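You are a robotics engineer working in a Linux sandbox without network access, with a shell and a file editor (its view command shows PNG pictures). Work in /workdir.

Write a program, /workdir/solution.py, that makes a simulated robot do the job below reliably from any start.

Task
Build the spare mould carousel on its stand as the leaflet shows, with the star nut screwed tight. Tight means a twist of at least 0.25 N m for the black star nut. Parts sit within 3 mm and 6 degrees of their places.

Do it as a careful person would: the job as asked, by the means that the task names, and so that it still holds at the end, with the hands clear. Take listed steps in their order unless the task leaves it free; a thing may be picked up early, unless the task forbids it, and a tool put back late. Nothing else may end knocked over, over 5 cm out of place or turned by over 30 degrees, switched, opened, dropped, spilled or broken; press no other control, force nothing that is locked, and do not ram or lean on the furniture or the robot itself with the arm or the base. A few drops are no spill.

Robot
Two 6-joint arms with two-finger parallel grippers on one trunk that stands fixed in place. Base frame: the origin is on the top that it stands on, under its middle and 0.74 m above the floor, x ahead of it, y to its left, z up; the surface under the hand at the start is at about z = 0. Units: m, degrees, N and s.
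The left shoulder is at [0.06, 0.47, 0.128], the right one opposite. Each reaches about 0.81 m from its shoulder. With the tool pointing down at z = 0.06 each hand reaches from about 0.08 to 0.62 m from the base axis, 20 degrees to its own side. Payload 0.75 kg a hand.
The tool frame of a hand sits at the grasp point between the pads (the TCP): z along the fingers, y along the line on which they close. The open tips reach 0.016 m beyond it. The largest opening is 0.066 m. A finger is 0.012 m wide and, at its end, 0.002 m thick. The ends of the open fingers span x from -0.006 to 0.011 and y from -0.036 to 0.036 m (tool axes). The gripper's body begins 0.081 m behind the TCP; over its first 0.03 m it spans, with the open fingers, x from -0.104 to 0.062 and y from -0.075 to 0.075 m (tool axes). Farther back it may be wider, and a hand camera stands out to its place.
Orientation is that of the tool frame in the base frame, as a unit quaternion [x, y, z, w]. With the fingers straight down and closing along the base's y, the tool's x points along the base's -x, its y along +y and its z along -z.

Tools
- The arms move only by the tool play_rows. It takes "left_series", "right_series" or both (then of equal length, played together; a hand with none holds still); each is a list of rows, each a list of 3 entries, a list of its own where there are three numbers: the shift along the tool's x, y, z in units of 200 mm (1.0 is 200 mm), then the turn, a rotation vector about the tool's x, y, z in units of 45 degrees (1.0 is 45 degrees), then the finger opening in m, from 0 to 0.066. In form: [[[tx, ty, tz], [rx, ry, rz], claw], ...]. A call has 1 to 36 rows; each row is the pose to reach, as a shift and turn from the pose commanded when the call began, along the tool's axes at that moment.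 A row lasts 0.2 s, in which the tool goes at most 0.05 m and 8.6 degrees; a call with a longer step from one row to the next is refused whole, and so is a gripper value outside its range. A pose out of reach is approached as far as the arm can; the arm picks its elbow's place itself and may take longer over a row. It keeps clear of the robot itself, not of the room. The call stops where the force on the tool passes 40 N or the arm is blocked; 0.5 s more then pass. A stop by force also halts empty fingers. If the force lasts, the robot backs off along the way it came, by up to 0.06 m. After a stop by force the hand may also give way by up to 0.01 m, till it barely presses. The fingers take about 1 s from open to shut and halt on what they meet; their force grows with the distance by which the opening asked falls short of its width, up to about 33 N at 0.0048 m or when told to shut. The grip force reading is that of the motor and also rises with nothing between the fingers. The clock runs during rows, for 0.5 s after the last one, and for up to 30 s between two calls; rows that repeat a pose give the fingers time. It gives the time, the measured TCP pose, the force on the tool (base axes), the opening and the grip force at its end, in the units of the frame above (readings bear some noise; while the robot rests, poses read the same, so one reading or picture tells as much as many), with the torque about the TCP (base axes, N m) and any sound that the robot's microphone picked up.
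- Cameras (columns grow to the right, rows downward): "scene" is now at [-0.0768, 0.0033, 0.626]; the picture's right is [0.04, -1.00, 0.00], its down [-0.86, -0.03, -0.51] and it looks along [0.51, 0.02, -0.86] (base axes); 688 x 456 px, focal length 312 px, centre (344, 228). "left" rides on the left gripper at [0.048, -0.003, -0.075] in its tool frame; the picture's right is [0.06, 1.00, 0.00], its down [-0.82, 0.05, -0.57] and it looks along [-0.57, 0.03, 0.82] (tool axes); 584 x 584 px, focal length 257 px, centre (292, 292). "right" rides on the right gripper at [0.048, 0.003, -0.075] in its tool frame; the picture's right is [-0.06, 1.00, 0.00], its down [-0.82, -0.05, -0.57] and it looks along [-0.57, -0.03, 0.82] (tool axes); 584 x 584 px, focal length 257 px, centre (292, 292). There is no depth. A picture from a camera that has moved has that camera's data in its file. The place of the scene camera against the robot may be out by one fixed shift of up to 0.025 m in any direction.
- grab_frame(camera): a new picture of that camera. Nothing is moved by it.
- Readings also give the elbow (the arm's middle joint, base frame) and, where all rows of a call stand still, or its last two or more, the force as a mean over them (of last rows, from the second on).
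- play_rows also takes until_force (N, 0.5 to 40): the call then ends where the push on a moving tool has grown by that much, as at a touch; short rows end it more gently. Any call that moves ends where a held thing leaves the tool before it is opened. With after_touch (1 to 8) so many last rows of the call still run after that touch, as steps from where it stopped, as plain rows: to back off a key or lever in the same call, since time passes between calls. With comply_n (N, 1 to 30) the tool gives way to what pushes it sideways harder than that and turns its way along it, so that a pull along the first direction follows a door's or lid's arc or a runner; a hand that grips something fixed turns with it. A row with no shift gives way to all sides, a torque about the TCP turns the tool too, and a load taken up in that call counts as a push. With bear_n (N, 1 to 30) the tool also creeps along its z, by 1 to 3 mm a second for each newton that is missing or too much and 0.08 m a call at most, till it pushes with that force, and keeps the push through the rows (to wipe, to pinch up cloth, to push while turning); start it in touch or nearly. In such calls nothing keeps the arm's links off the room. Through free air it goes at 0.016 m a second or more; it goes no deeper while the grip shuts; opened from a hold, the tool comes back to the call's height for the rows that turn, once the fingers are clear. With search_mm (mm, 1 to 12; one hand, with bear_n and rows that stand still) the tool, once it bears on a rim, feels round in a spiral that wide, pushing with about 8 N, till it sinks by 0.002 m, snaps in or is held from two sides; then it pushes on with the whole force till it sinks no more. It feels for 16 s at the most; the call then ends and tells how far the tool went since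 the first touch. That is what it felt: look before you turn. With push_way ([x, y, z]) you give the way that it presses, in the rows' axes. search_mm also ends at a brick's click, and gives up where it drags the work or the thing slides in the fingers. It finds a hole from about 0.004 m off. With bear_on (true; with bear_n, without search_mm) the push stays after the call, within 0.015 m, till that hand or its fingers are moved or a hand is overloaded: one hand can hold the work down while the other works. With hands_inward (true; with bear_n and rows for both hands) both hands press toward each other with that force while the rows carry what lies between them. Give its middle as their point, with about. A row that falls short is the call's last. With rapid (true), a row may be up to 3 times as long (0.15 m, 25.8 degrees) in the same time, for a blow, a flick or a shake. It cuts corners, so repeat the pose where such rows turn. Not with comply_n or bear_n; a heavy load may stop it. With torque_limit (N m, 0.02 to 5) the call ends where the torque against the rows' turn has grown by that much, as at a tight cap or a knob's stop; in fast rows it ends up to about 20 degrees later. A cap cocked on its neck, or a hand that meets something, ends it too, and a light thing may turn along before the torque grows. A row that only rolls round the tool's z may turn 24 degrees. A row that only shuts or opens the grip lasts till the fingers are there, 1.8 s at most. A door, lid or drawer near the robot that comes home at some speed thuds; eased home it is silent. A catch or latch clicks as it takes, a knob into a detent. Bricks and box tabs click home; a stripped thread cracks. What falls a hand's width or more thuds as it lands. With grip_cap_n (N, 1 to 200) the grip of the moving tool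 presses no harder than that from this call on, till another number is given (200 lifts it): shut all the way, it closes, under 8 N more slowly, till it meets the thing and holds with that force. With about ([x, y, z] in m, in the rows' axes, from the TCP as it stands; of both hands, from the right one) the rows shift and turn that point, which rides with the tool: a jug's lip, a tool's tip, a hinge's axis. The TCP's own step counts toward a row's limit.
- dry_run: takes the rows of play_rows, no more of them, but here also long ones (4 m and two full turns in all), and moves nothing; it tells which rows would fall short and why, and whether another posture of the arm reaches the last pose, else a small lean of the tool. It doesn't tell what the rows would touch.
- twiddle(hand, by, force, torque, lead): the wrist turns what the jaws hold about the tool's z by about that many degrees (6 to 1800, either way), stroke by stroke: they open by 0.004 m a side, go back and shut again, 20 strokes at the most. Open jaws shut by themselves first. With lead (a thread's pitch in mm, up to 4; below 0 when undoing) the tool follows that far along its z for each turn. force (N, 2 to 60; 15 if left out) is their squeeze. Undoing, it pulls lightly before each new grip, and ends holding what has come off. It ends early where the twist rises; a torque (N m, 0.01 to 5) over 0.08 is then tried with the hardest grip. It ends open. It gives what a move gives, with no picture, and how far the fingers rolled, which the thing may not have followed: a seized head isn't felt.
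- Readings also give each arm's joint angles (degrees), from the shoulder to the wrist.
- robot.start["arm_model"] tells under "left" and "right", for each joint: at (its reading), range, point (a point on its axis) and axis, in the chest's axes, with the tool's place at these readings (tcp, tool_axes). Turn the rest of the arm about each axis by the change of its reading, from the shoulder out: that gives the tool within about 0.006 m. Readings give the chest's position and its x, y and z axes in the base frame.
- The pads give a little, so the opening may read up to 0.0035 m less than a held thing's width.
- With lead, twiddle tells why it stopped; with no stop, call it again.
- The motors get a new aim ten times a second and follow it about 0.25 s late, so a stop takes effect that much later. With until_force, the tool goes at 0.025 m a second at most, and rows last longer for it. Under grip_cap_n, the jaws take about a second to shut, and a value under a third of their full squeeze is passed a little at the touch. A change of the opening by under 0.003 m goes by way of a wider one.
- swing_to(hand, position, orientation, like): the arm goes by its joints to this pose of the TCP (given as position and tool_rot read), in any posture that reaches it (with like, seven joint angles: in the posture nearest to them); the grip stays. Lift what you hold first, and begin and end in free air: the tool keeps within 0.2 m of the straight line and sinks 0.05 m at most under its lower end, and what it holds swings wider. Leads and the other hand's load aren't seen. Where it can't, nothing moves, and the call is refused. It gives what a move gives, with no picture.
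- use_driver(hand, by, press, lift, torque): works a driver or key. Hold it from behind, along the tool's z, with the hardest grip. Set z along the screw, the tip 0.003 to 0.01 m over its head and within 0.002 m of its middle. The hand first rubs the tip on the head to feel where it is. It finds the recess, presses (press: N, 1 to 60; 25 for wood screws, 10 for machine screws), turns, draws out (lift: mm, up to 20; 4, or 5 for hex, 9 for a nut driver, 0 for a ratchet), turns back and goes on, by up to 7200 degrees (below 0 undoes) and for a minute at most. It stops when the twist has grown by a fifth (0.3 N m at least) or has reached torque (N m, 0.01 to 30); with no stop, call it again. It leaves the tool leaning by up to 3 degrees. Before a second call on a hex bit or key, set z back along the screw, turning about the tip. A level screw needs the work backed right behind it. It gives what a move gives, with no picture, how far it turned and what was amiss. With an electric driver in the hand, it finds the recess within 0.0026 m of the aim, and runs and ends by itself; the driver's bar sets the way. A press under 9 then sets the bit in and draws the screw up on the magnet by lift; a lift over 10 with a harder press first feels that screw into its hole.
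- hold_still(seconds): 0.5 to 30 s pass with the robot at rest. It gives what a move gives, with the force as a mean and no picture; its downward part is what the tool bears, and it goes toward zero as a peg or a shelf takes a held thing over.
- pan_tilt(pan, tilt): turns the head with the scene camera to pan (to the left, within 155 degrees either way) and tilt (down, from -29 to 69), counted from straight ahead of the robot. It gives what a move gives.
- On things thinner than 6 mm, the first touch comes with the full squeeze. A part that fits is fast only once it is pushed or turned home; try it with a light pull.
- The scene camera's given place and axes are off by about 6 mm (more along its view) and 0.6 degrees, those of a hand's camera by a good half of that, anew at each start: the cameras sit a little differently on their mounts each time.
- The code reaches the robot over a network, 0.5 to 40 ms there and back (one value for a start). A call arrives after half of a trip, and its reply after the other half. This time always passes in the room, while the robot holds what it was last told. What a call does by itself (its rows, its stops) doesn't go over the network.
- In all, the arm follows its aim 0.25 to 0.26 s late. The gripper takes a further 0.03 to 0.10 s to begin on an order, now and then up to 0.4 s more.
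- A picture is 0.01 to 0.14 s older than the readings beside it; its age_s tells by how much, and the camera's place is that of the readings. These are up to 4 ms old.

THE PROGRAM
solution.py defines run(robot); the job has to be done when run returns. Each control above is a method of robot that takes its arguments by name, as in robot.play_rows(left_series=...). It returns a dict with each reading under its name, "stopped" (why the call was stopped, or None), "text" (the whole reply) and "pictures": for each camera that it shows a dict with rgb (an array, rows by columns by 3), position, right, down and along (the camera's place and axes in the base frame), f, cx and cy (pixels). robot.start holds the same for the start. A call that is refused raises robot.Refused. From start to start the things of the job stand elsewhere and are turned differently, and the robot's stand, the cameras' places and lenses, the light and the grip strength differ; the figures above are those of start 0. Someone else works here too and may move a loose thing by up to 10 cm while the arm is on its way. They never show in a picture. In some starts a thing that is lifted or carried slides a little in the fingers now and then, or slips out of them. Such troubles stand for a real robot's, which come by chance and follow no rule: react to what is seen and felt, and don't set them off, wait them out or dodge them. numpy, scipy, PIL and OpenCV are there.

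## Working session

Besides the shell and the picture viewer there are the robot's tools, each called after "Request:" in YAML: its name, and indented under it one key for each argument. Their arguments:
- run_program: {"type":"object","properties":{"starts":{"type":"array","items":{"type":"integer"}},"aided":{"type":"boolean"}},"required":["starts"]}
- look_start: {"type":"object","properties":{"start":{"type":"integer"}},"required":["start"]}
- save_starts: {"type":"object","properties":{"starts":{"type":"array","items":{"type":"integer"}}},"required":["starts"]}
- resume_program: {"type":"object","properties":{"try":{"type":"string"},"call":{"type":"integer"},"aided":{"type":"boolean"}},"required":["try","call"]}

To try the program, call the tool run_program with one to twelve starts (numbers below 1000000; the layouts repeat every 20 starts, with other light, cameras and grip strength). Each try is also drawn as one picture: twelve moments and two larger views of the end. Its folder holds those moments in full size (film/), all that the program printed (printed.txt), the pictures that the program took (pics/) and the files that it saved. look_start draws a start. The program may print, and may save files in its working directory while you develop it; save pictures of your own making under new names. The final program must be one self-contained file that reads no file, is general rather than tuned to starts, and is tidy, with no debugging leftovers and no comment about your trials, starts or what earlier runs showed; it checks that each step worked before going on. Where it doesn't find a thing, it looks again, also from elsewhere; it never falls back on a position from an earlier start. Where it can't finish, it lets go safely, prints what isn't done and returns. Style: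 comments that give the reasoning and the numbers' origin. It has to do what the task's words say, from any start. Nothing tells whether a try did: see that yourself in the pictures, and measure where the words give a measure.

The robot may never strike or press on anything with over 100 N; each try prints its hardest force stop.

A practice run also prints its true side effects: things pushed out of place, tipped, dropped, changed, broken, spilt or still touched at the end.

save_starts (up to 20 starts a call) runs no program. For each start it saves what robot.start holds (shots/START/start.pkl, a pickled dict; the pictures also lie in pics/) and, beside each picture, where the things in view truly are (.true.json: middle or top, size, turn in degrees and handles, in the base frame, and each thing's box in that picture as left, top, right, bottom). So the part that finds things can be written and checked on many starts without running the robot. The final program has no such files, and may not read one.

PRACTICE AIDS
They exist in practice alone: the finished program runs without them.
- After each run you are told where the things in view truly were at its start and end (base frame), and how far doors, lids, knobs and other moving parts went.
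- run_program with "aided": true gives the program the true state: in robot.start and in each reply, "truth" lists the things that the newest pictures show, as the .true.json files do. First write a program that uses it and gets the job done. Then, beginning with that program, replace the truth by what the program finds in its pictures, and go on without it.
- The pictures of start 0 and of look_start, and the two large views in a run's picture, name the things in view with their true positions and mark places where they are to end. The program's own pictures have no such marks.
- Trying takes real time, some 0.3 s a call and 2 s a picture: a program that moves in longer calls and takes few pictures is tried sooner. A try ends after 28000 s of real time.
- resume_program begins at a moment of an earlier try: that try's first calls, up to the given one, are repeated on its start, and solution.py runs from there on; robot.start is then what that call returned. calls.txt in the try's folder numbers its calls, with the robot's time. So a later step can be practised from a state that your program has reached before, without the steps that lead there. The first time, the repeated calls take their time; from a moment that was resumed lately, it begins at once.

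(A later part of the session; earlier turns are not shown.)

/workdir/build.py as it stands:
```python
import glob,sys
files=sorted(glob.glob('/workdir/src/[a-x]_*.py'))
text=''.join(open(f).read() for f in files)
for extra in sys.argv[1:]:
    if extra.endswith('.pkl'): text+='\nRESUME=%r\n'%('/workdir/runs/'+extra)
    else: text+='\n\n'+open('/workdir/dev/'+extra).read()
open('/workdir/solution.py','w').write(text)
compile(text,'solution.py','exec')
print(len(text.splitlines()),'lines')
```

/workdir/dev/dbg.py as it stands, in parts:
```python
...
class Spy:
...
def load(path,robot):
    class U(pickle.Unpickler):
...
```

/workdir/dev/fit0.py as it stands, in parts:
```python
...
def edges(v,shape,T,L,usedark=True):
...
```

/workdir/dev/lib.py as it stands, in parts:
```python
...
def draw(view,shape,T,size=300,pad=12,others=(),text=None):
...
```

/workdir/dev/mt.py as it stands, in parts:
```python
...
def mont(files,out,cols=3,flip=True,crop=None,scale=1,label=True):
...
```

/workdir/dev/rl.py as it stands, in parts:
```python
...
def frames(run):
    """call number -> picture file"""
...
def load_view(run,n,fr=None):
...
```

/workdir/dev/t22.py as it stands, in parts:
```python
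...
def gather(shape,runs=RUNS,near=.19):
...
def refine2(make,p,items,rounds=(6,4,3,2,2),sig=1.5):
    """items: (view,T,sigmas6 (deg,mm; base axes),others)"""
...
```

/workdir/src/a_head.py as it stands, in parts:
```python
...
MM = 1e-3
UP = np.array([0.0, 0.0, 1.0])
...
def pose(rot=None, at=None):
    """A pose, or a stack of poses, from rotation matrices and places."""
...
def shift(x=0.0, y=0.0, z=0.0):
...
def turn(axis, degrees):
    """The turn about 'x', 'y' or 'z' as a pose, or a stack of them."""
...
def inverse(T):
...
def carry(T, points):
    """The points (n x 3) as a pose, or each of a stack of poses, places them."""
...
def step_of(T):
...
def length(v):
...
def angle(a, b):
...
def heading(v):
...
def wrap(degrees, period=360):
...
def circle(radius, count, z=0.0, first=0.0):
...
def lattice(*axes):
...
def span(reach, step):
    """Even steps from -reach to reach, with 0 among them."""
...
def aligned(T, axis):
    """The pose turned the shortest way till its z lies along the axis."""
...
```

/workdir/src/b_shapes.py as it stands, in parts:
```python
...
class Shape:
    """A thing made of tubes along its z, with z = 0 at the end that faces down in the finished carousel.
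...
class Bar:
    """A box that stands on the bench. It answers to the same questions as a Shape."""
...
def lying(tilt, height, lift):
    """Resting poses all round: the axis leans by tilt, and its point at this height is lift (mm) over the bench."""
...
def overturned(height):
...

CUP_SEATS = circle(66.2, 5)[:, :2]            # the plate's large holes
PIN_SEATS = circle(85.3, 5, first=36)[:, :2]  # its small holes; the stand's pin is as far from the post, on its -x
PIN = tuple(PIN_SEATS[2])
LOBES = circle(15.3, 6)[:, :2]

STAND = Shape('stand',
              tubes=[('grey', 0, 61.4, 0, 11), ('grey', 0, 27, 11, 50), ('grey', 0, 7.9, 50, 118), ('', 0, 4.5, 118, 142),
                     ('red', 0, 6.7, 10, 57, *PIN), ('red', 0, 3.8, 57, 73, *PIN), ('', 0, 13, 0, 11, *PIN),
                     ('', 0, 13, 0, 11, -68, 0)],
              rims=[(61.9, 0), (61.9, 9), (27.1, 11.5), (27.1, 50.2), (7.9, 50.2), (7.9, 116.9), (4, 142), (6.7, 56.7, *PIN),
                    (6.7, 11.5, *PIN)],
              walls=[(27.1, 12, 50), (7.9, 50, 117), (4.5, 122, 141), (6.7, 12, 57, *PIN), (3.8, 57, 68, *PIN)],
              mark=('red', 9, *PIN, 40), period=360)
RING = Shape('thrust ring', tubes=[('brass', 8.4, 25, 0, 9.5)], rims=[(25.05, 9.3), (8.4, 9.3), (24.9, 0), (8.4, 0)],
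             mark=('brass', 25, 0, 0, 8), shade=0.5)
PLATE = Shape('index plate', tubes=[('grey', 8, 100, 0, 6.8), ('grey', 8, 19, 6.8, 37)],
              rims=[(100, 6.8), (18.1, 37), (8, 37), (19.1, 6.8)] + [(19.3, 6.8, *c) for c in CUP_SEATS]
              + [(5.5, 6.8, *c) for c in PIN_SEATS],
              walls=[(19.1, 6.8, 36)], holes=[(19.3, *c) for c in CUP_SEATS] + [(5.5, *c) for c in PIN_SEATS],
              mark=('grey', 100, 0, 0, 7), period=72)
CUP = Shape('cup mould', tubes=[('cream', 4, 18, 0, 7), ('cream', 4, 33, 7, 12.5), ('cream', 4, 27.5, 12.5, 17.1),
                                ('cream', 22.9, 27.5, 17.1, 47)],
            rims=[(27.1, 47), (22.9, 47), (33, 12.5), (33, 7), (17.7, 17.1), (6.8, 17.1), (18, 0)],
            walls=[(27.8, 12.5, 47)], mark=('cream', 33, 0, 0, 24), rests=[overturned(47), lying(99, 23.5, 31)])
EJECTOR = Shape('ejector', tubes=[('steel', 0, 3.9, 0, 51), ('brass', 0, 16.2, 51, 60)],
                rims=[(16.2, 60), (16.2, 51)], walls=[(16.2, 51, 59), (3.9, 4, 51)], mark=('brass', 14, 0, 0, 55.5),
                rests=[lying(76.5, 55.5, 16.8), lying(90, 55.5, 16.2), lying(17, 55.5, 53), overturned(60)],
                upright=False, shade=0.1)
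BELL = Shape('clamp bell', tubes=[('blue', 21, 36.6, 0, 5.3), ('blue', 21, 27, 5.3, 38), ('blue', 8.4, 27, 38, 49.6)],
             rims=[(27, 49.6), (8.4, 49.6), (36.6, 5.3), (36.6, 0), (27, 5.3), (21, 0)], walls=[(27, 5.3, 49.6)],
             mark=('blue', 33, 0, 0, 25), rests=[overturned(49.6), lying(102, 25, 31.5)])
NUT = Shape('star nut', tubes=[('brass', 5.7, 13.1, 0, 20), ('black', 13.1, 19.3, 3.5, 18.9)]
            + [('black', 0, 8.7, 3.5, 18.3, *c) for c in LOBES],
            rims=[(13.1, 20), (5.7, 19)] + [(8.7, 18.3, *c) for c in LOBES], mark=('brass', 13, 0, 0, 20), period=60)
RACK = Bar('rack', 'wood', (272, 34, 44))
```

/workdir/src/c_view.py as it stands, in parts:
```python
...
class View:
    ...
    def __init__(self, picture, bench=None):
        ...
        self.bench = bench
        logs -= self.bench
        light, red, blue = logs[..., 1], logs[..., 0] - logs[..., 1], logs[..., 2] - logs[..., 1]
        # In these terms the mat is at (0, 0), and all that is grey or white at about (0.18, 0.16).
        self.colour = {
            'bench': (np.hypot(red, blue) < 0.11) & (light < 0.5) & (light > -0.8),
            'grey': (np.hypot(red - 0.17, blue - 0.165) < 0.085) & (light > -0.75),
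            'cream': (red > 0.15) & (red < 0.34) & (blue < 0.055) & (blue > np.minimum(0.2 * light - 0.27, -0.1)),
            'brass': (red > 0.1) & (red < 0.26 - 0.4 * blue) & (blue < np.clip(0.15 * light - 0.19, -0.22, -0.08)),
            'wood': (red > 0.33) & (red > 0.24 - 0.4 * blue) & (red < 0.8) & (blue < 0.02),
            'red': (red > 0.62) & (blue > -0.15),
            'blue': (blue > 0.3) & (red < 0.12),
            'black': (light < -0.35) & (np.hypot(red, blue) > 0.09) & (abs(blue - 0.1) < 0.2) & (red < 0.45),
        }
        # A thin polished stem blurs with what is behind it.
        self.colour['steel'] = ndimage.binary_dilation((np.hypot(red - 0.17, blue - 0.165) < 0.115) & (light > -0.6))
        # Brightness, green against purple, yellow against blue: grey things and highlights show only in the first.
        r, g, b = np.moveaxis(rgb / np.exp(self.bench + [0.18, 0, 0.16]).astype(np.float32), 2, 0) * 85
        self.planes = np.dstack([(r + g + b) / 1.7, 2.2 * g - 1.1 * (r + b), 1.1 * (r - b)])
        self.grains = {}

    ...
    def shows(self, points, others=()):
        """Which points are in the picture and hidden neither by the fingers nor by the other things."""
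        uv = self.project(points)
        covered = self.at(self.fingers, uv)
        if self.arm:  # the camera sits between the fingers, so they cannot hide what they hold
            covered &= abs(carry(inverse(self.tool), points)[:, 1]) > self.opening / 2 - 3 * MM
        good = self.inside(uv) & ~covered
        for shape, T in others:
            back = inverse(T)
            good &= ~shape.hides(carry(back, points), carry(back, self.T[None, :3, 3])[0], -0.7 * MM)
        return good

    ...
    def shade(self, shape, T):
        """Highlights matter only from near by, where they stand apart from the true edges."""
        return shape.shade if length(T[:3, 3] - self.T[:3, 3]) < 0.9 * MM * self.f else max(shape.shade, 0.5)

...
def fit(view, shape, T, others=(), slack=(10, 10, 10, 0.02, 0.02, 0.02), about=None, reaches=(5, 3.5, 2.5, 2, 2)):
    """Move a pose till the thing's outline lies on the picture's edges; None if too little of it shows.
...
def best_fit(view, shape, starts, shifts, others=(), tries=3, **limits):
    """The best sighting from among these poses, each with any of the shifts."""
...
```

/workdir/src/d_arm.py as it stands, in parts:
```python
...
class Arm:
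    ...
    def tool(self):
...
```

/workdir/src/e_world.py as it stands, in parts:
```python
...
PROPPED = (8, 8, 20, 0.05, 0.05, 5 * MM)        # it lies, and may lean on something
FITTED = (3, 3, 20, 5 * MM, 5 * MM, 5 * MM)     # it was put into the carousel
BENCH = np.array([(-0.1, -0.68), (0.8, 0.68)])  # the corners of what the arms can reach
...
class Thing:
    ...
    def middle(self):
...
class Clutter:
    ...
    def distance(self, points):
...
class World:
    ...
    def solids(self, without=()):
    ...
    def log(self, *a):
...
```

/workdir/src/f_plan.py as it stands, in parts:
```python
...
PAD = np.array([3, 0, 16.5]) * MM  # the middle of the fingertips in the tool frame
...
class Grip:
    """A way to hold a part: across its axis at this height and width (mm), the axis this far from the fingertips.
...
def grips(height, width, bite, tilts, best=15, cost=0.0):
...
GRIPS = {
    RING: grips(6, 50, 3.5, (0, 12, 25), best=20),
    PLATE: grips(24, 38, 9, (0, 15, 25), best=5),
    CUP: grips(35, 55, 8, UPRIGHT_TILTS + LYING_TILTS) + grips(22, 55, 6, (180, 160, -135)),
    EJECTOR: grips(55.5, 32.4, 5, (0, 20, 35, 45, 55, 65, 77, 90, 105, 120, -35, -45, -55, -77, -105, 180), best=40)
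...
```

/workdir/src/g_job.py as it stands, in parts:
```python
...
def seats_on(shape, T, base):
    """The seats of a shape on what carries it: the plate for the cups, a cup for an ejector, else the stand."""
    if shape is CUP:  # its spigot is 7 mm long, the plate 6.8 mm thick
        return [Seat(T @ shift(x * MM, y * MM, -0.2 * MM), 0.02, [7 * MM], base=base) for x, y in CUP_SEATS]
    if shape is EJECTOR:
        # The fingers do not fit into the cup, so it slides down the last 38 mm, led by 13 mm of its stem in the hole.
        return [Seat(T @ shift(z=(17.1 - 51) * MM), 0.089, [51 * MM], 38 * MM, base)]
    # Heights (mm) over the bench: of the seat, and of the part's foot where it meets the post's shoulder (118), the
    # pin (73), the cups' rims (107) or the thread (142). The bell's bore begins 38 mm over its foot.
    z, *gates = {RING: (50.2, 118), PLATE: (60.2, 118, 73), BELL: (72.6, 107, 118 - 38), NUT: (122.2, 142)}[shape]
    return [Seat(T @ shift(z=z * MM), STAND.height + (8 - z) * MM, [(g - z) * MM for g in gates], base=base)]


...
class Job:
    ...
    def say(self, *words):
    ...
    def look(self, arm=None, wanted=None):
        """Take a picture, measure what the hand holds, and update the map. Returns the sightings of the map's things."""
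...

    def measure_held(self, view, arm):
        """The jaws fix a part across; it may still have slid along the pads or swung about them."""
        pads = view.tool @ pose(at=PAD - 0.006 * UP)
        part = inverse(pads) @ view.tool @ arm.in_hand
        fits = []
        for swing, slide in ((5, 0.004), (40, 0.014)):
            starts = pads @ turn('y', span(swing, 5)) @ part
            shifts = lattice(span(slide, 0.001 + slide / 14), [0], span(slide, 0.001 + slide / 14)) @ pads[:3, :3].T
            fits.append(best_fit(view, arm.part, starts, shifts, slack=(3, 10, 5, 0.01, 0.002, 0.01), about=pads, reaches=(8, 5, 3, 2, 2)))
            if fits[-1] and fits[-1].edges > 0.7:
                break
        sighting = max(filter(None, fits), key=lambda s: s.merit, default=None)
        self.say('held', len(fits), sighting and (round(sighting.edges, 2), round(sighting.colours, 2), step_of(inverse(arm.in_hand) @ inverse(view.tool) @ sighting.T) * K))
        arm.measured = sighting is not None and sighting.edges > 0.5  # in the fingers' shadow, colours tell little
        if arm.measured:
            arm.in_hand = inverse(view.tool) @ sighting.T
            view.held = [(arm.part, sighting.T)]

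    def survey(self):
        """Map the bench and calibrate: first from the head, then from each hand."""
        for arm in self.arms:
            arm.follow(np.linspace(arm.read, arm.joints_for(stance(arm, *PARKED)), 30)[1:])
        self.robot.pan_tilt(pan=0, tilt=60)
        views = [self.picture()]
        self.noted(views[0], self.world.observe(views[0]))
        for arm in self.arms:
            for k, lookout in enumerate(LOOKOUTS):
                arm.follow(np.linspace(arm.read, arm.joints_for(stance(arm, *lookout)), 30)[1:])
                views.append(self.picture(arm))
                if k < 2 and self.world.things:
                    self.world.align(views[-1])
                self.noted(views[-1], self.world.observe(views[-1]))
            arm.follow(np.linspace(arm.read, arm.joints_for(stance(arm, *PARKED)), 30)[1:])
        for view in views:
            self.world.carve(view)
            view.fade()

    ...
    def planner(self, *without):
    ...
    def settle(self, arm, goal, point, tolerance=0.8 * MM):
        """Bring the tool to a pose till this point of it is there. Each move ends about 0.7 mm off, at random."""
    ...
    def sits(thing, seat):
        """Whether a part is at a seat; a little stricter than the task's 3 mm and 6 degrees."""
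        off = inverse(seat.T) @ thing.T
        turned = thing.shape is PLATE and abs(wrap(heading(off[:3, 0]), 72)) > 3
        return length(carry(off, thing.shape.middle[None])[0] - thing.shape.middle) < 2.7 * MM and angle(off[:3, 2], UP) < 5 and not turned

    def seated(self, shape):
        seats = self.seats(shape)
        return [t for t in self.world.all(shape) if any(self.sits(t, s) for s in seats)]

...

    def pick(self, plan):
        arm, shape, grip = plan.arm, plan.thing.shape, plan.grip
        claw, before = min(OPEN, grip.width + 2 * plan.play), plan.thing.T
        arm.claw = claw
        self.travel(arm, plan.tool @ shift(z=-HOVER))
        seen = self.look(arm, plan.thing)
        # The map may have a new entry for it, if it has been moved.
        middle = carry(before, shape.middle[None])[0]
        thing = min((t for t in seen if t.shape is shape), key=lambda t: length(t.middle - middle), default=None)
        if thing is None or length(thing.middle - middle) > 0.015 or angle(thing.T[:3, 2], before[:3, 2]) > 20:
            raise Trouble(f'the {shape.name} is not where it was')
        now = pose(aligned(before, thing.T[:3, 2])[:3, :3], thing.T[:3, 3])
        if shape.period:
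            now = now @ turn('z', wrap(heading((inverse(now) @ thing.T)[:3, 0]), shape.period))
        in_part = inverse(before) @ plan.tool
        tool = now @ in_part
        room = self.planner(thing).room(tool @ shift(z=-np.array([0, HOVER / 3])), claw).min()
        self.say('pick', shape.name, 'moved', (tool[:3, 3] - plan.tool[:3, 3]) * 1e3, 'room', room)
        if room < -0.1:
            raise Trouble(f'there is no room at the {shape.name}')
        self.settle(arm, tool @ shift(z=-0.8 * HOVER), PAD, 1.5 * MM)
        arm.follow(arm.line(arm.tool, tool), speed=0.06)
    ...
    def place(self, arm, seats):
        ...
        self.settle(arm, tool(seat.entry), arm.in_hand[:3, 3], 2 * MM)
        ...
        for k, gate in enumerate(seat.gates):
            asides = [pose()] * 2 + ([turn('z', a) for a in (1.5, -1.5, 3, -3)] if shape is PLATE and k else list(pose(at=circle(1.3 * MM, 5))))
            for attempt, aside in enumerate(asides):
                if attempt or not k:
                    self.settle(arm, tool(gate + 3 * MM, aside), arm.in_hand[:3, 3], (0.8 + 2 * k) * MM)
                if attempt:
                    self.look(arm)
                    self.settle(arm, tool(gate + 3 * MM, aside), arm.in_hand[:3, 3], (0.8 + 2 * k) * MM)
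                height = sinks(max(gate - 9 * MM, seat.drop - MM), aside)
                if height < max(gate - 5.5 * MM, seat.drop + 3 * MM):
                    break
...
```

View /workdir/view/a.png

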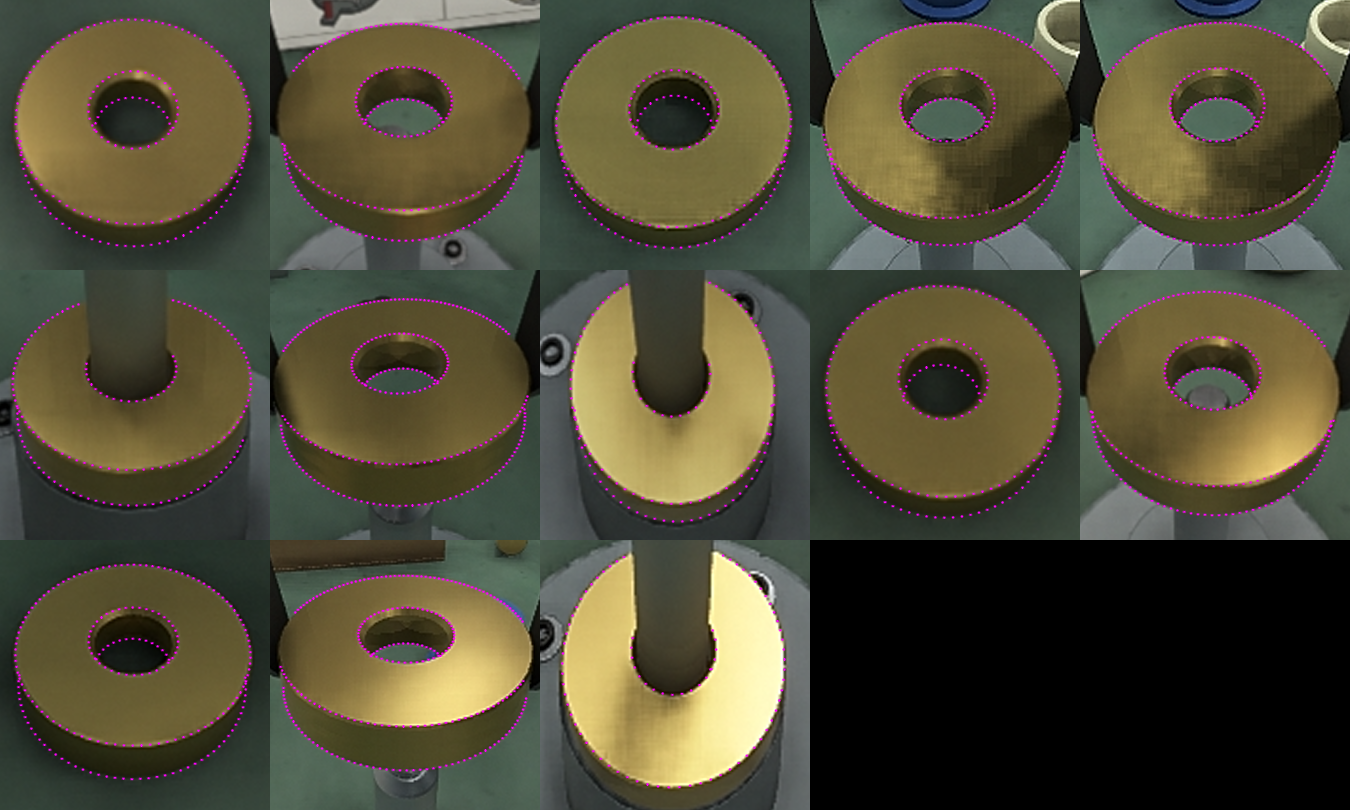

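```bash
cd /workdir; sed -i 's|> self.opening / 2 - 3 \* MM|> self.opening / 2 + 1.5 * MM|' src/c_view.py; cd dev; cat > t23.py <<'EOF'
from t22 import *
def tilt_of(run,n):
    t=None
    for l in open(f'/workdir/runs/{run}/log.txt'):
        if ' PLAN ' in l and int(l.split()[0])<n: t=float(l.split('tilt')[1].split()[0])
    return t
if __name__=='__main__':
  items=[];tags=[]
  for run,n,T,kind in gather(EJECTOR,near=.17):
    if run=='012_start21' and 268<n<310: continue
    v=load_view(run,n)
    if kind=='held':
        T=v.tool@inverse(Grip(55.5,32.4,5,tilt_of(run,n)).pose); items.append((v,T,[2,2,2,1.5,1.5,1.5],[]))
    elif T[2,2]<.5:
        ax=T[:3,2]*[1,1,0]; ax=ax/length(ax)*np.sin(np.radians(76.3))+UP*np.cos(np.radians(76.3))
        if abs(angle(ax,T[:3,2]))>7 or (run,n)==('012_start21',44): continue
        h=carry(T,np.array([[0,0,.0555]]))[0]; h[2]=.0168; T=pose(aligned(T,ax)[:3,:3],h-ax*.0555); items.append((v,T,[1.5,1.5,3,2,2,.4],[]))
    else: items.append((v,T,[.5,.5,.1,2,2,1],[(s,U) for s,U,k in v.things if s is CUP]))
    tags.append((run[-2:],n,kind))
  print(len(items))
  for shade in (.1,.4):
    def make(p): return Shape('e',tubes=[('steel',0,p[4]-.1,p[6],51),('brass',0,p[0]-.2,p[3],p[1])],rims=[(p[0],p[1]),(p[2],p[3]),(p[5],p[6])],walls=[(p[7],52,59),(p[4],5,51)],mark=('brass',25,0,0,8),shade=shade)
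    sh,P=refine2(make,[16,60,16,51,3.8,2.5,.3,16.2],items,rounds=(5,4,3,2,2))
    for it,T,tg in zip(items,P,tags):
        if tg[2]=='held' and shade==.4: s=step_of(inverse(it[1])@T); print(tg,(s[:3]*57.3).round(1),'head',((inverse(it[0].tool)@T@shift(z=.0555))[:3,3]*1e3).round(1))
  k=[i for i,t in enumerate(tags) if t[2]=='held'][:10]+[i for i,t in enumerate(tags) if t[2]!='held'][:40:4]
  mont([draw(items[i][0],sh,P[i],size=270,pad=8,others=items[i][3],text=str(tags[i][:2])) for i in k],'/workdir/view/a.png',cols=5,flip=False)
EOF
python3 t23.py
```

```text
65
params [15.87 60.12 16.03 50.74  3.92  0.26  0.2  16.33] edges [0.49 0.72 0.91 0.59 0.86 0.68 0.61 0.71 0.71 0.8  0.67 0.87 0.83 0.54 0.82 0.5  0.78 0.67 0.65 0.64 0.82 0.78 0.63 0.3  0.87 0.89 0.75 0.87 0.61 0.9  0.6  0.86 0.85 0.72 0.83 0.56 0.79 0.72 0.11
 0.63 0.88 0.76 0.75 0.59 0.8  0.81 0.85 0.84 0.78 0.9  0.71 0.73 0.76 0.84 0.74 0.86 0.86 0.7  0.76 0.71 0.86 0.73 0.68 0.77 0.89] 0.735
params [15.86 59.96 16.31 50.94  3.93  0.12  0.49 16.4 ] edges [0.5  0.82 0.91 0.63 0.92 0.83 0.62 0.7  0.88 0.89 0.84 0.81 0.91 0.77 0.82 0.5  0.92 0.82 0.82 0.8  0.83 0.87 0.69 0.43 0.85 0.88 0.7  0.84 0.61 0.47 0.77 0.91 0.9  0.62 0.82 0.66 0.89 0.87 0.35
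 0.81 0.93 0.86 0.84 0.77 0.88 0.87 0.88 0.88 0.92 0.86 0.8  0.92 0.87 0.92 0.88 0.92 0.96 0.76 0.87 0.71 0.85 0.7  0.8  0.67 0.89] 0.795
('t0', 197, 'held') [-0.5 -0.9 -0. ] head [ 2.6  0.2 11.3]
('t0', 213, 'held') [0.5 0.  0. ] head [ 2.4  0.1 13.3]
('20', 220, 'held') [-0.7 -1.7 -0. ] head [ 2.8 -0.3 11.4]
('20', 238, 'held') [ 0.5 -4.3 -0. ] head [ 2.9 -0.1  9.7]
('20', 255, 'held') [0.5 2.2 0. ] head [ 3.1 -0.3 12.6]
('20', 257, 'held') [ 0.6  2.2 -0. ] head [ 3.  -0.3 12.6]
('20', 277, 'held') [ 0.6 -2.4  0. ] head [ 4.  -0.2  9.2]
('20', 295, 'held') [-0.3 -0.4  0. ] head [ 4.4 -0.1  8.4]
('20', 308, 'held') [ 0.2 -0.7  0. ] head [ 3.4 -0.2 10.8]
('21', 37, 'held') [-0.9 -2.3  0. ] head [ 2.7  0.1 11.1]
('21', 51, 'held') [ 1.5 -0.2  0. ] head [ 2.9  0.3 12.4]
('21', 213, 'held') [-0.3 -0.5 -0. ] head [ 2.   0.1 11.4]
('21', 229, 'held') [-0.3 -3.   0. ] head [ 2.   0.  10.5]
('21', 246, 'held') [ 0.1 -1.1 -0. ] head [ 3.7  0.  11.8]
('21', 265, 'held') [ 0.7  0.6 -0. ] head [4.6 0.  9.6]
('21', 267, 'held') [ 0.5  0.5 -0. ] head [4.4 0.1 9.9]
('21', 311, 'held') [ 0.7  0.2 -0. ] head [ 3.4  0.  10.6]
('21', 325, 'held') [-0.6 -1.5 -0. ] head [ 2.6 -0.  11.5]
('21', 344, 'held') [ 0.   0.1 -0. ] head [ 2.2  0.  10.2]
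('21', 356, 'held') [-0.4 -0.8 -0. ] head [ 2.9  0.  11.4]
('22', 176, 'held') [-0. -1.  0.] head [ 2.4  0.  11.1]
('22', 194, 'held') [0.4 1.4 0. ] head [ 3.1 -0.1 11.4]
('22', 196, 'held') [ 0.3  1.4 -0. ] head [ 3.1 -0.2 11.5]
('22', 214, 'held') [-0.4  1.6 -0. ] head [ 3.5  0.1 11.7]
('22', 216, 'held') [-0.4  1.6 -0. ] head [ 3.6  0.1 11.7]
('22', 239, 'held') [-0.3 -0.6  0. ] head [2.8 0.2 9.4]
('22', 253, 'held') [-0.6 -0.5 -0. ] head [ 3.4  0.1 10.9]
('22', 270, 'held') [ 0.3  3.7 -0. ] head [ 3.9  0.  11.5]
('22', 286, 'held') [-0.1 -1.2 -0. ] head [ 2.6  0.  12.1]
```

View /workdir/view/a.png

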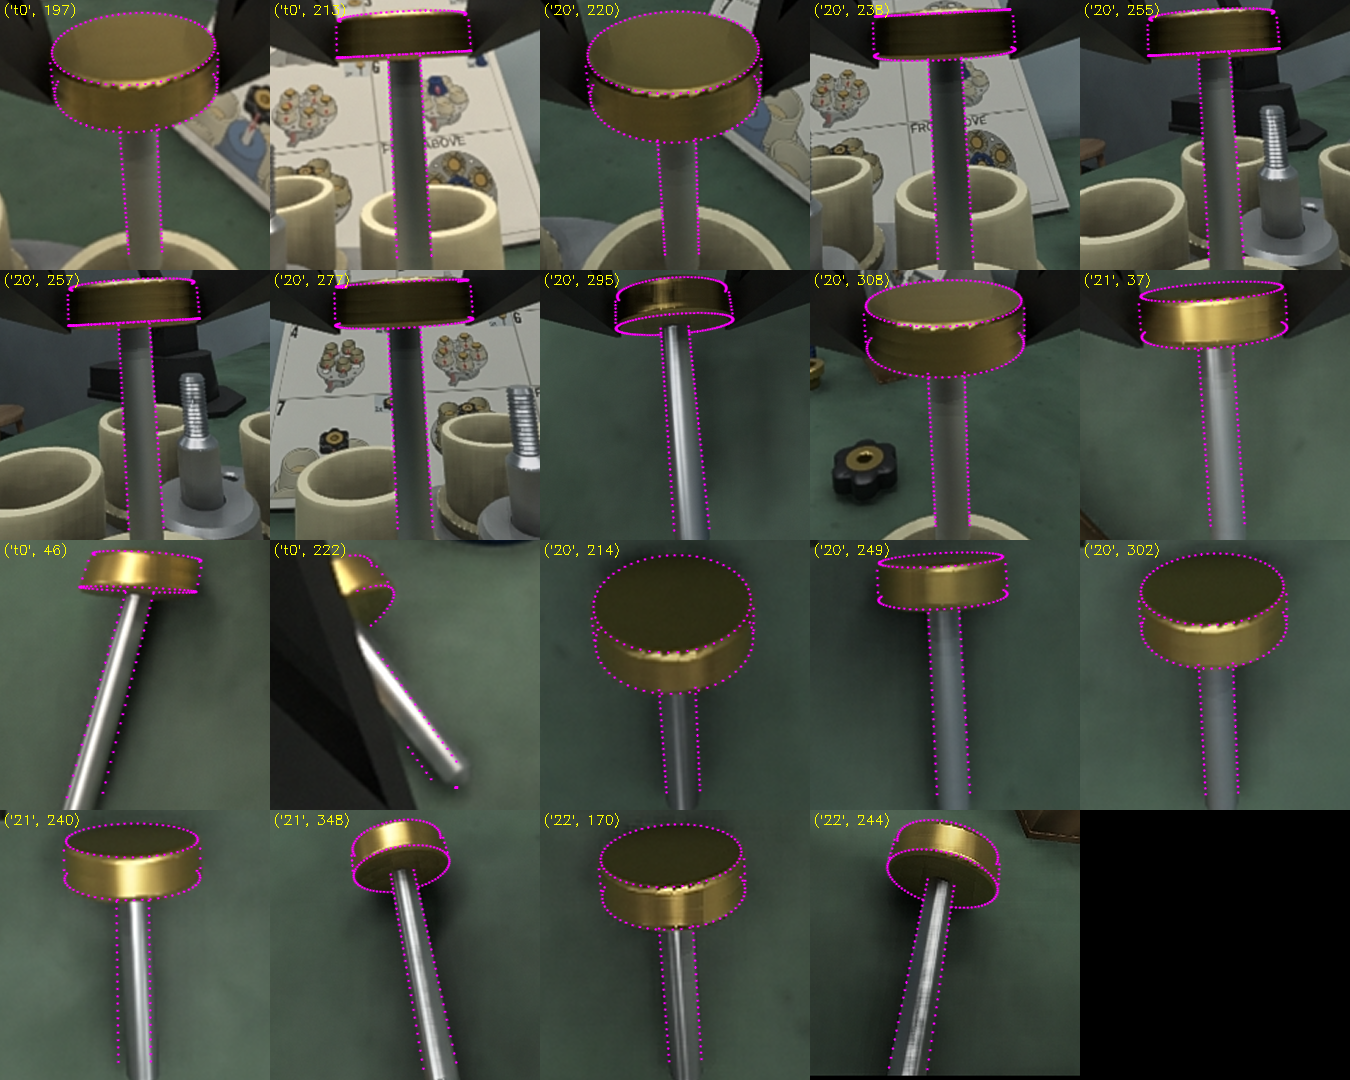

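```bash
cd /workdir/dev; cat > t24.py <<'EOF'
from t22 import *
ims=[]
def items_for(shape,near,maxn,seatz=None):
    G=gather(shape,near=near); G=G[::max(1,len(G)//maxn)]; items=[]
    for run,n,T,kind in G:
        v=load_view(run,n); oth=[(s,U) for s,U,k in v.things if length(U[:3,3]-T[:3,3])>1e-6 and length(U[:3,3]-T[:3,3])<.2]+v.held
        if kind=='held': items.append((v,T,[2,2,2,3,3,3],[]))
        else: items.append((v,T,[.3,.3,2,2,2,.5 if T[2,3]<.01 else 2],oth))
    return items
def show(sh,items,P,k=5):
    for it,T in list(zip(items,P))[::max(1,len(items)//k)][:k]: ims.append(draw(it[0],sh,T,size=280,pad=6,others=it[3]))
    while len(ims)%5: ims.append(np.zeros_like(ims[0]))
it=items_for(STAND,.26,30); print(len(it))
def make(p): return Shape('stand',tubes=[('grey', 0, p[0]-.5, 0, p[2]+2), ('grey', 0, p[3]-.1, 11, p[5]-.1), ('grey', 0, p[6], 50, p[7]), ('', 0, p[8], 118, p[10]),
                     ('red', 0, p[11], 10, p[12], -p[13],0), ('red', 0, 3.8, 57, 73, -p[13],0), ('', 0, 13, 0, 11, *PIN),('', 0, 13, 0, 11, -68, 0)],
              rims=[(p[0], p[1]), (p[0], p[2]), (p[3], p[4]), (p[14], p[5]), (p[6], 50.2), (p[6], p[7]), (p[9], p[10]), (p[11], p[12], -p[13],0),(p[11], 11.5, -p[13],0)],
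              walls=[(p[3], 12, 50), (p[6], 50, 117), (p[8], 122, 141), (p[11], 12, 57, -p[13],0), (p[15], 57, 68, -p[13],0)],mark=('red', 9, *PIN, 40), period=360)
sh,P=refine2(make,[61.9,0,9,27.1,11.5,50.2,7.9,116.9,4.5,4,142,6.7,56.7,85.3,27,3.8],it); show(sh,it,P)
it=items_for(PLATE,.2,30); print(len(it))
def make(p):
    C=circle(p[0],5)[:,:2]; Q=circle(p[1],5,first=36)[:,:2]
    return Shape('p',tubes=[('grey', 8, p[2], 0, p[3]), ('grey', 8, p[4]-.1, p[3], p[6])],rims=[(p[2], p[3]), (p[5], p[6]), (p[7], p[6]), (p[4], p[3])] + [(p[8], p[3], *c) for c in C]+ [(p[9], p[3], *c) for c in Q],
              walls=[(p[4], 7, 36)], holes=[(p[8], *c) for c in C] + [(p[9], *c) for c in Q],mark=('grey', 100, 0, 0, 7), period=72)
sh,P=refine2(make,[66.2,85.3,100,6.8,19.1,18.1,37,8.5,19.3,5.5],it); show(sh,it,P)
it=items_for(CUP,.16,40); print(len(it))
def make(p): return Shape('c',tubes=[('cream', 4, 18, 0, 7), ('cream', 4, p[3], p[5], p[4]), ('cream', 4, p[9]-.3, 12.5, p[7]),('cream', p[2], p[9]-.3, p[7], p[1])],
            rims=[(p[0], p[1]), (p[2], p[1]), (p[3], p[4]), (p[3], p[5]), (p[6], p[7]), (p[8], p[7])],walls=[(p[9], 13, 46)], mark=('cream', 33, 0, 0, 24))
sh,P=refine2(make,[27.1,47,22.9,33,12.5,7,17.7,17.1,6.8,27.8],it); show(sh,it,P)
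it=items_for(NUT,.2,30); print(len(it))
def make(p):
    L=circle(p[0],6)[:,:2]
    return Shape('n',tubes=[('brass', p[5], p[3], 0, p[4]), ('black', p[3], 19.3, 3.5, p[2]+.5)]+ [('black', 0, p[1], 3.5, p[2], *c) for c in L],
            rims=[(p[3], p[4]), (p[5], p[6])] + [(p[1], p[2], *c) for c in L], mark=('brass', 13, 0, 0, 20), period=60)
sh,P=refine2(make,[15.3,8.7,18.3,13.1,20,5.7,19],it); show(sh,it,P)
mont(ims,'/workdir/view/a.png',cols=5,flip=False)
EOF
python3 t24.py 2>&1 | cut -c1-260
```

```text
19
params [ 61.97  -0.21   8.88  27.86  11.87  49.73   7.98 117.06   4.77   3.98 141.92   6.9   57.25  85.51  25.8    3.92] edges [0.92 0.97 0.93 0.85 0.93 0.91 0.94 0.94 0.91 0.82 0.9  0.9  0.97 0.91 0.86 0.94 0.84 0.93 0.92] 0.909
31
params [66.24 85.27 99.88  6.86 20.03 18.05 36.95  8.33 19.53  5.77] edges [0.98 0.95 0.97 0.98 0.99 0.95 0.93 0.99 0.96 1.   0.97 0.96 0.91 0.87 1.   0.96 0.99 0.89 0.92 0.9  0.91 1.   0.97 0.99 0.95 0.93 0.99 0.99 0.94 0.93 0.94] 0.955
48
params [27.06 47.03 23.11 33.02 12.5   7.55 17.77 17.04  6.92 28.02] edges [0.94 0.91 0.95 0.93 0.95 0.94 0.92 0.98 1.   0.92 0.95 0.92 0.97 0.93 0.97 0.94 0.94 0.95 0.92 0.97 0.99 0.99 0.94 0.98 0.93 0.96 0.97 0.95 0.94 0.99 0.97 0.98 0.94 0.93 0.96 0.95 0.94
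 0.94 0.95 0.94 0.97 0.96 0.99 0.99 1.   0.99] 0.956
6
params [15.36  8.75 18.37 13.03 20.    6.11 18.92] edges [0.9  0.88 0.91 0.94 0.87 0.88] 0.896
```

View /workdir/view/a.png

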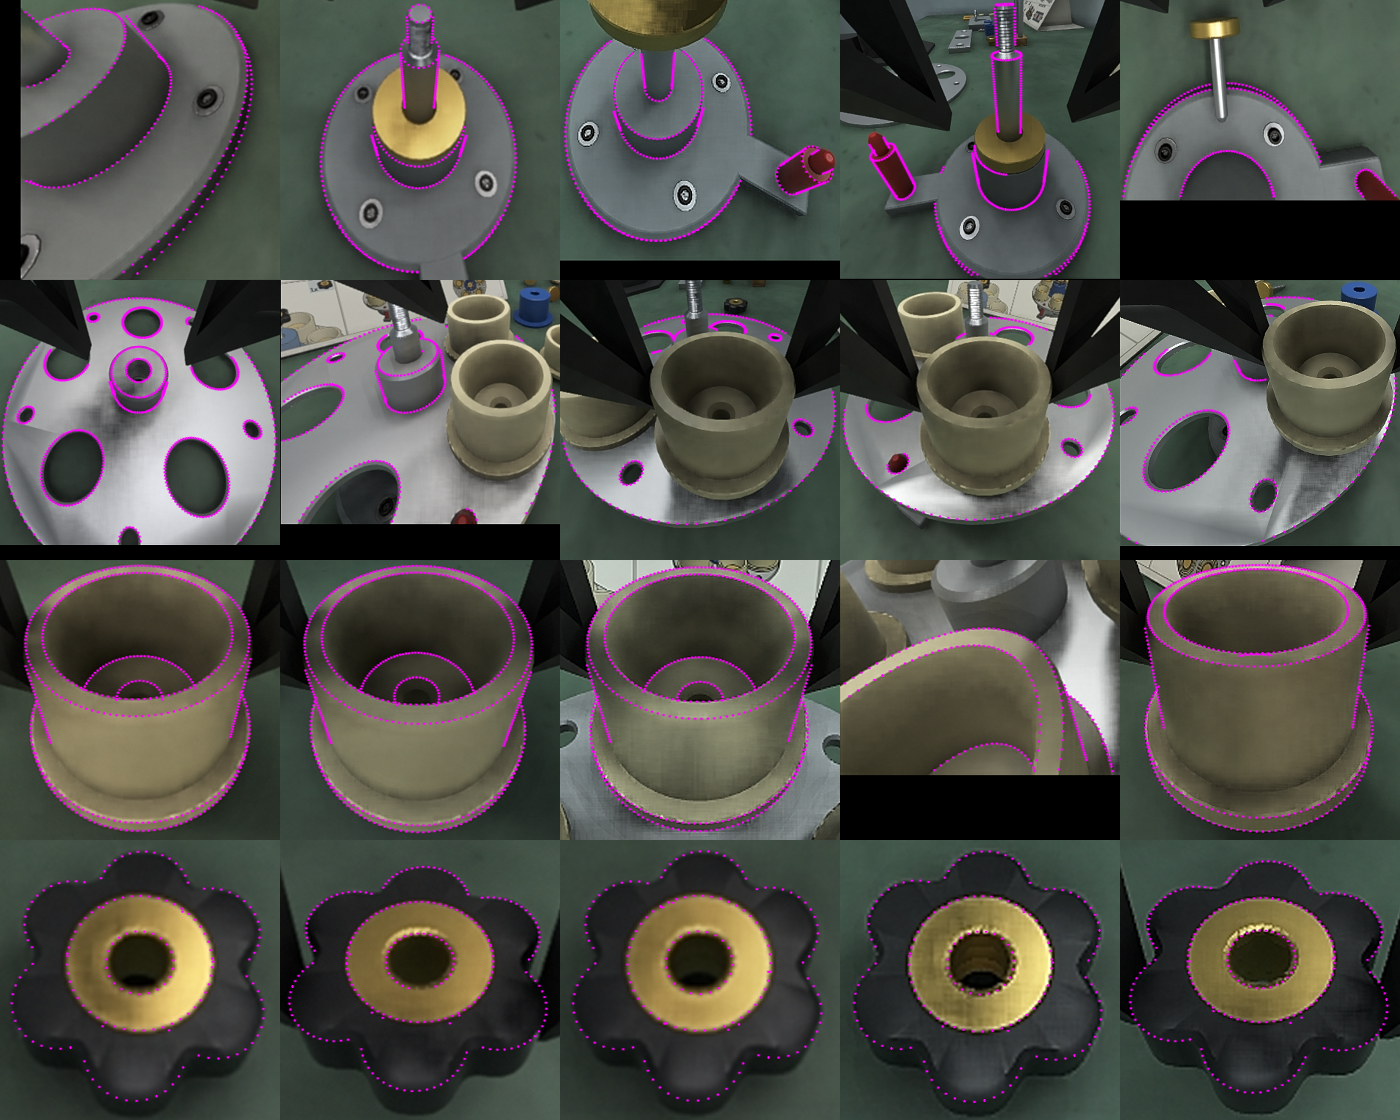

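```bash
cd /workdir; python3 - <<'EOF'
def sub(p,*pairs):
    s=open(p).read()
    for a,b in pairs:
        assert a in s,(p,a)
        s=s.replace(a,b)
    open(p,'w').write(s)
open('/workdir/dev/ed.py','w').write('''def sub(p,*pairs):
    p='/workdir/src/'+p; s=open(p).read()
    for a,b in pairs:
        assert a in s,(p,a)
        s=s.replace(a,b)
    open(p,'w').write(s)
def between(p,a,b,new):
    p='/workdir/src/'+p; s=open(p).read(); i=s.index(a); j=s.index(b,i) if b else len(s)
    open(p,'w').write(s[:i]+new+s[j:])
''')
import sys; sys.path.insert(0,'/workdir/dev')
from ed import *
between('b_shapes.py',"CUP_SEATS = ",None,'''CUP_SEATS = circle(66.2, 5)[:, :2]            # the plate's large holes
PIN_SEATS = circle(85.4, 5, first=36)[:, :2]  # its small holes; the stand's pin is as far from the post, on its -x
PIN = tuple(PIN_SEATS[2])
LOBES = circle(15.35, 6)[:, :2]

STAND = Shape('stand',
              tubes=[('grey', 0, 61.5, 0, 11), ('grey', 0, 27.8, 11, 49.6), ('grey', 0, 8, 49.6, 117), ('', 0, 4.8, 117, 142),
                     ('red', 0, 6.9, 10, 57.2, *PIN), ('red', 0, 3.9, 57, 73, *PIN), ('', 0, 13, 0, 11, *PIN),
                     ('', 0, 13, 0, 11, -68, 0)],
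              rims=[(62, 0), (62, 8.9), (27.9, 11.9), (25.8, 49.8), (8, 50.2), (8, 117), (4, 142), (6.9, 57.2, *PIN),
                    (6.9, 11.5, *PIN)],
              walls=[(27.9, 12, 49), (8, 50, 117), (4.8, 122, 141), (6.9, 12, 57, *PIN), (3.9, 57, 68, *PIN)],
              mark=('red', 9, *PIN, 40), period=360)
RING = Shape('thrust ring', tubes=[('brass', 8.4, 24.7, 0, 10)], rims=[(24.7, 10), (9.5, 10), (24.8, 0.3), (8.45, 1.3)],
             mark=('yellow', 25, 0, 0, 8), shade=0.5)
PLATE = Shape('index plate', tubes=[('grey', 8, 100, 0, 6.9), ('grey', 8, 20, 6.9, 37)],
              rims=[(99.9, 6.9), (18.05, 37), (8.3, 37), (20, 6.9)] + [(19.5, 6.9, *c) for c in CUP_SEATS]
              + [(5.8, 6.9, *c) for c in PIN_SEATS],
              walls=[(20, 7, 36)], holes=[(19.5, *c) for c in CUP_SEATS] + [(5.8, *c) for c in PIN_SEATS],
              mark=('grey', 100, 0, 0, 7), period=72)
CUP = Shape('cup mould', tubes=[('cream', 4, 18, 0, 7), ('cream', 4, 33, 7.3, 12.5), ('cream', 4, 27.7, 12.5, 17),
                                ('cream', 23.1, 27.7, 17, 47)],
            rims=[(27.1, 47), (23.1, 47), (33, 12.5), (33, 7.5), (17.8, 17), (6.9, 17), (18, 0)],
            walls=[(28, 13, 46)], mark=('cream', 33, 0, 0, 24), rests=[overturned(47), lying(99, 23.5, 31)])
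EJECTOR = Shape('ejector', tubes=[('steel', 0, 3.9, 0, 51), ('brass', 0, 16.2, 51, 60)],
                rims=[(15.9, 60), (16.2, 50.9)], walls=[(16.4, 52, 59), (3.9, 5, 51)], mark=('yellow', 14, 0, 0, 55.5),
                rests=[lying(76.3, 55.5, 16.8), lying(90, 55.5, 16.2), lying(17, 55.5, 53), overturned(60)],
                upright=False, shade=0.1)
BELL = Shape('clamp bell', tubes=[('blue', 21, 36.6, 0, 5.3), ('blue', 21, 27, 5.3, 38), ('blue', 8.4, 27, 38, 49.6)],
             rims=[(27, 49.6), (8.4, 49.6), (36.6, 5.3), (36.6, 0), (27, 5.3), (21, 0)], walls=[(27, 5.3, 49.6)],
             mark=('blue', 33, 0, 0, 25), rests=[overturned(49.6), lying(102, 25, 31.5)])
NUT = Shape('star nut', tubes=[('brass', 6, 13, 0, 20), ('black', 13, 19.3, 3.5, 18.9)]
            + [('black', 0, 8.75, 3.5, 18.4, *c) for c in LOBES],
            rims=[(13, 20), (6.1, 18.9)] + [(8.75, 18.4, *c) for c in LOBES], mark=('yellow', 13, 0, 0, 20), period=60)
RACK = Bar('rack', 'wood', (272, 34, 44))
''')
sub('c_view.py',("            'brass': (red","            'yellow': (red"),
("        # A thin polished stem","        self.colour['brass'] = self.colour['yellow'] | (rgb.max(2) > 235)  # mirroring the lamp, it glares white\n        # A thin polished stem"),
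('''        """Highlights matter only from near by, where they stand apart from the true edges."""
        return shape.shade if length(T[:3, 3] - self.T[:3, 3]) < 0.9 * MM * self.f else max(shape.shade, 0.5)''',
'''        """Highlights mislead only from near by, where they stand apart from the true edges, and not under the hand."""
        held = self.held and length(carry(inverse(self.tool) @ T, shape.middle[None])[0] - UP * 0.02) < 0.04
        return shape.shade if length(T[:3, 3] - self.T[:3, 3]) < 0.9 * MM * self.f and not held else max(shape.shade, 0.45)'''))
sub('f_plan.py',("grips(6, 50, 3.5","grips(6, 49.5, 3.5"),("grips(24, 38, 9","grips(24, 40, 9"),("grips(35, 55, 8","grips(35, 56, 8"),("grips(22, 55, 6","grips(22, 56, 6"))
sub('e_world.py',("FITTED = (3, 3, 20, 5 * MM, 5 * MM, 5 * MM)     #","FITTED = (1.5, 1.5, 20, 2 * MM, 2 * MM, 2 * MM) #"))
sub('g_job.py',("z=(17.1 - 51) * MM","z=(17 - 51) * MM"),("the plate 6.8 mm thick","as the plate is thick"),("y * MM, -0.2 * MM)","y * MM)"),
("RING: (50.2, 118), PLATE: (60.2, 118, 73), BELL: (72.6, 107, 118 - 38), NUT: (122.2, 142)","RING: (50.2, 118), PLATE: (60.2, 118, 73), BELL: (72.7, 107, 118 - 38), NUT: (122.3, 142)"))
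between('g_job.py',"    def measure_held","    def survey",'''    def measure_held(self, view, arm):
        """The jaws fix a part across; it may still have slid along the pads or swung about them."""
        pads = view.tool @ pose(at=PAD - 0.006 * UP)
        part = inverse(pads) @ view.tool @ arm.in_hand
        others = self.world.solids()
        best = fit(view, arm.part, pads @ part, others, slack=(1.5, 2, 2, 1.5 * MM, MM, 1.5 * MM), about=pads)
        first = best and best.edges
        for swing, slide in ((5, 0.005), (45, 0.014)):
            if best and best.edges > 0.82:
                break
            shifts = lattice(span(slide, 0.001 + slide / 14), [0], span(slide, 0.001 + slide / 14)) @ pads[:3, :3].T
            slid = best_fit(view, arm.part, pads @ turn('y', span(swing, 5)) @ part, shifts, others,
                            slack=(2, 4, 4, 3 * MM, MM, 3 * MM), about=pads, reaches=(8, 5, 3, 2, 2))
            if slid and slid.edges > (best.edges + 0.06 if best else 0):  # a slide has to be borne out clearly
                best = slid
        self.say('held', first, best and (round(best.edges, 2), round(best.colours, 2), step_of(inverse(arm.in_hand) @ inverse(view.tool) @ best.T) * K))
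        arm.measured = best is not None and best.edges > 0.55  # in the fingers' shadow, colours tell little
        if arm.measured:
            arm.in_hand = inverse(view.tool) @ best.T
            view.held = [(arm.part, best.T)]

''')
between('g_job.py','        """Whether a part is at a seat','    def seated','''        """Whether a part is at a seat. Once it is down, the fit holds it closer than the cameras can measure; one that
        has caught on a rim is higher by 5 mm or leans by 8 degrees at least."""
        off = inverse(seat.T) @ thing.T
        x, y, z = (off @ shift(z=thing.shape.height))[:3, 3] - UP * thing.shape.height
        turned = thing.shape is PLATE and abs(wrap(heading(off[:3, 0]), 72)) > 3
        return np.hypot(x, y) < 4 * MM and -6 * MM < z < 3 * MM and angle(off[:3, 2], UP) < 5 and not turned

''')
sub('g_job.py',("""        if shape.period:
            now = now @""","""        if shape is EJECTOR:
            now = self.rested(thing, now)
        if shape.period:
            now = now @"""),
("    def pick(self, plan):",'''    def rested(self, thing, T):
        """An ejector that touches only the bench lies as its shape dictates, more exactly than a picture can tell."""
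        rest, head = EJECTOR.rests[0][0], EJECTOR.mark[2]
        axis = turn('z', heading(T[:3, 2]))[:3, :3] @ rest[:3, 2]
        if angle(axis, T[:3, 2]) > 7 or self.planner(thing).distance(carry(T, EJECTOR.hull), 0.01).min() < 2 * MM:
            return T
        rot = aligned(T, axis)[:3, :3]
        return pose(rot, np.r_[carry(T, head[None])[0, :2], carry(rest, head[None])[0, 2]] - rot @ head)

    def pick(self, plan):'''),
("""            asides = [pose()] * 2 + ([turn('z', a) for a in (1.5, -1.5, 3, -3)] if shape is PLATE and k else list(pose(at=circle(1.3 * MM, 5))))
""","""            asides = turn('z', [1.5, -1.5, 3, -3]) if shape is PLATE and k else pose(at=circle((1.3 + 2.2 * (shape is EJECTOR)) * MM, 5))
            asides = [pose(), pose(), *asides]
"""),
("""                if attempt or not k:
                    self.settle(arm, tool(gate + 3 * MM, aside), arm.in_hand[:3, 3], (0.8 + 2 * k) * MM)
                if attempt:
                    self.look(arm)
""","""                if attempt:
                    self.settle(arm, tool(gate + 3 * MM if k else seat.entry), arm.in_hand[:3, 3], 3 * MM)
                    self.look(arm)
                if attempt or not k:
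"""))
EOF
python3 build.py dbg.py 012_start20/s315.pkl; ls runs/012_start20/s3*; cd dev; cat > t25.py <<'EOF'
from rl import *
run='012_start22'; fr=frames(run); ims=[]
for n in sorted(fr):
    if n>230: break
    d=pickle.load(open(f'/workdir/runs/{run}/v{n:03d}.pkl','rb'))
    for s,T,k in d['things']:
        if s=='ejector' and T[1,3]>.4 and k:
            v=load_view(run,n,fr); ims.append(draw(v,EJECTOR,T,size=300,pad=25,text=str(n))); last=T; print(n,T[:3,3],T[:3,2])
v=load_view(run,228,fr); ims.append(draw(v,EJECTOR,last,size=300,pad=25,text='228'))
mont(ims,'/workdir/view/a.png',cols=4,flip=False)
EOF
python3 t25.py
```

```text
1893 lines
runs/012_start20/s300.pkl
runs/012_start20/s315.pkl
runs/012_start20/s320.pkl
12 [ 0.3348  0.4652 -0.0003] [-0.2031 -0.2135  0.9556]
```

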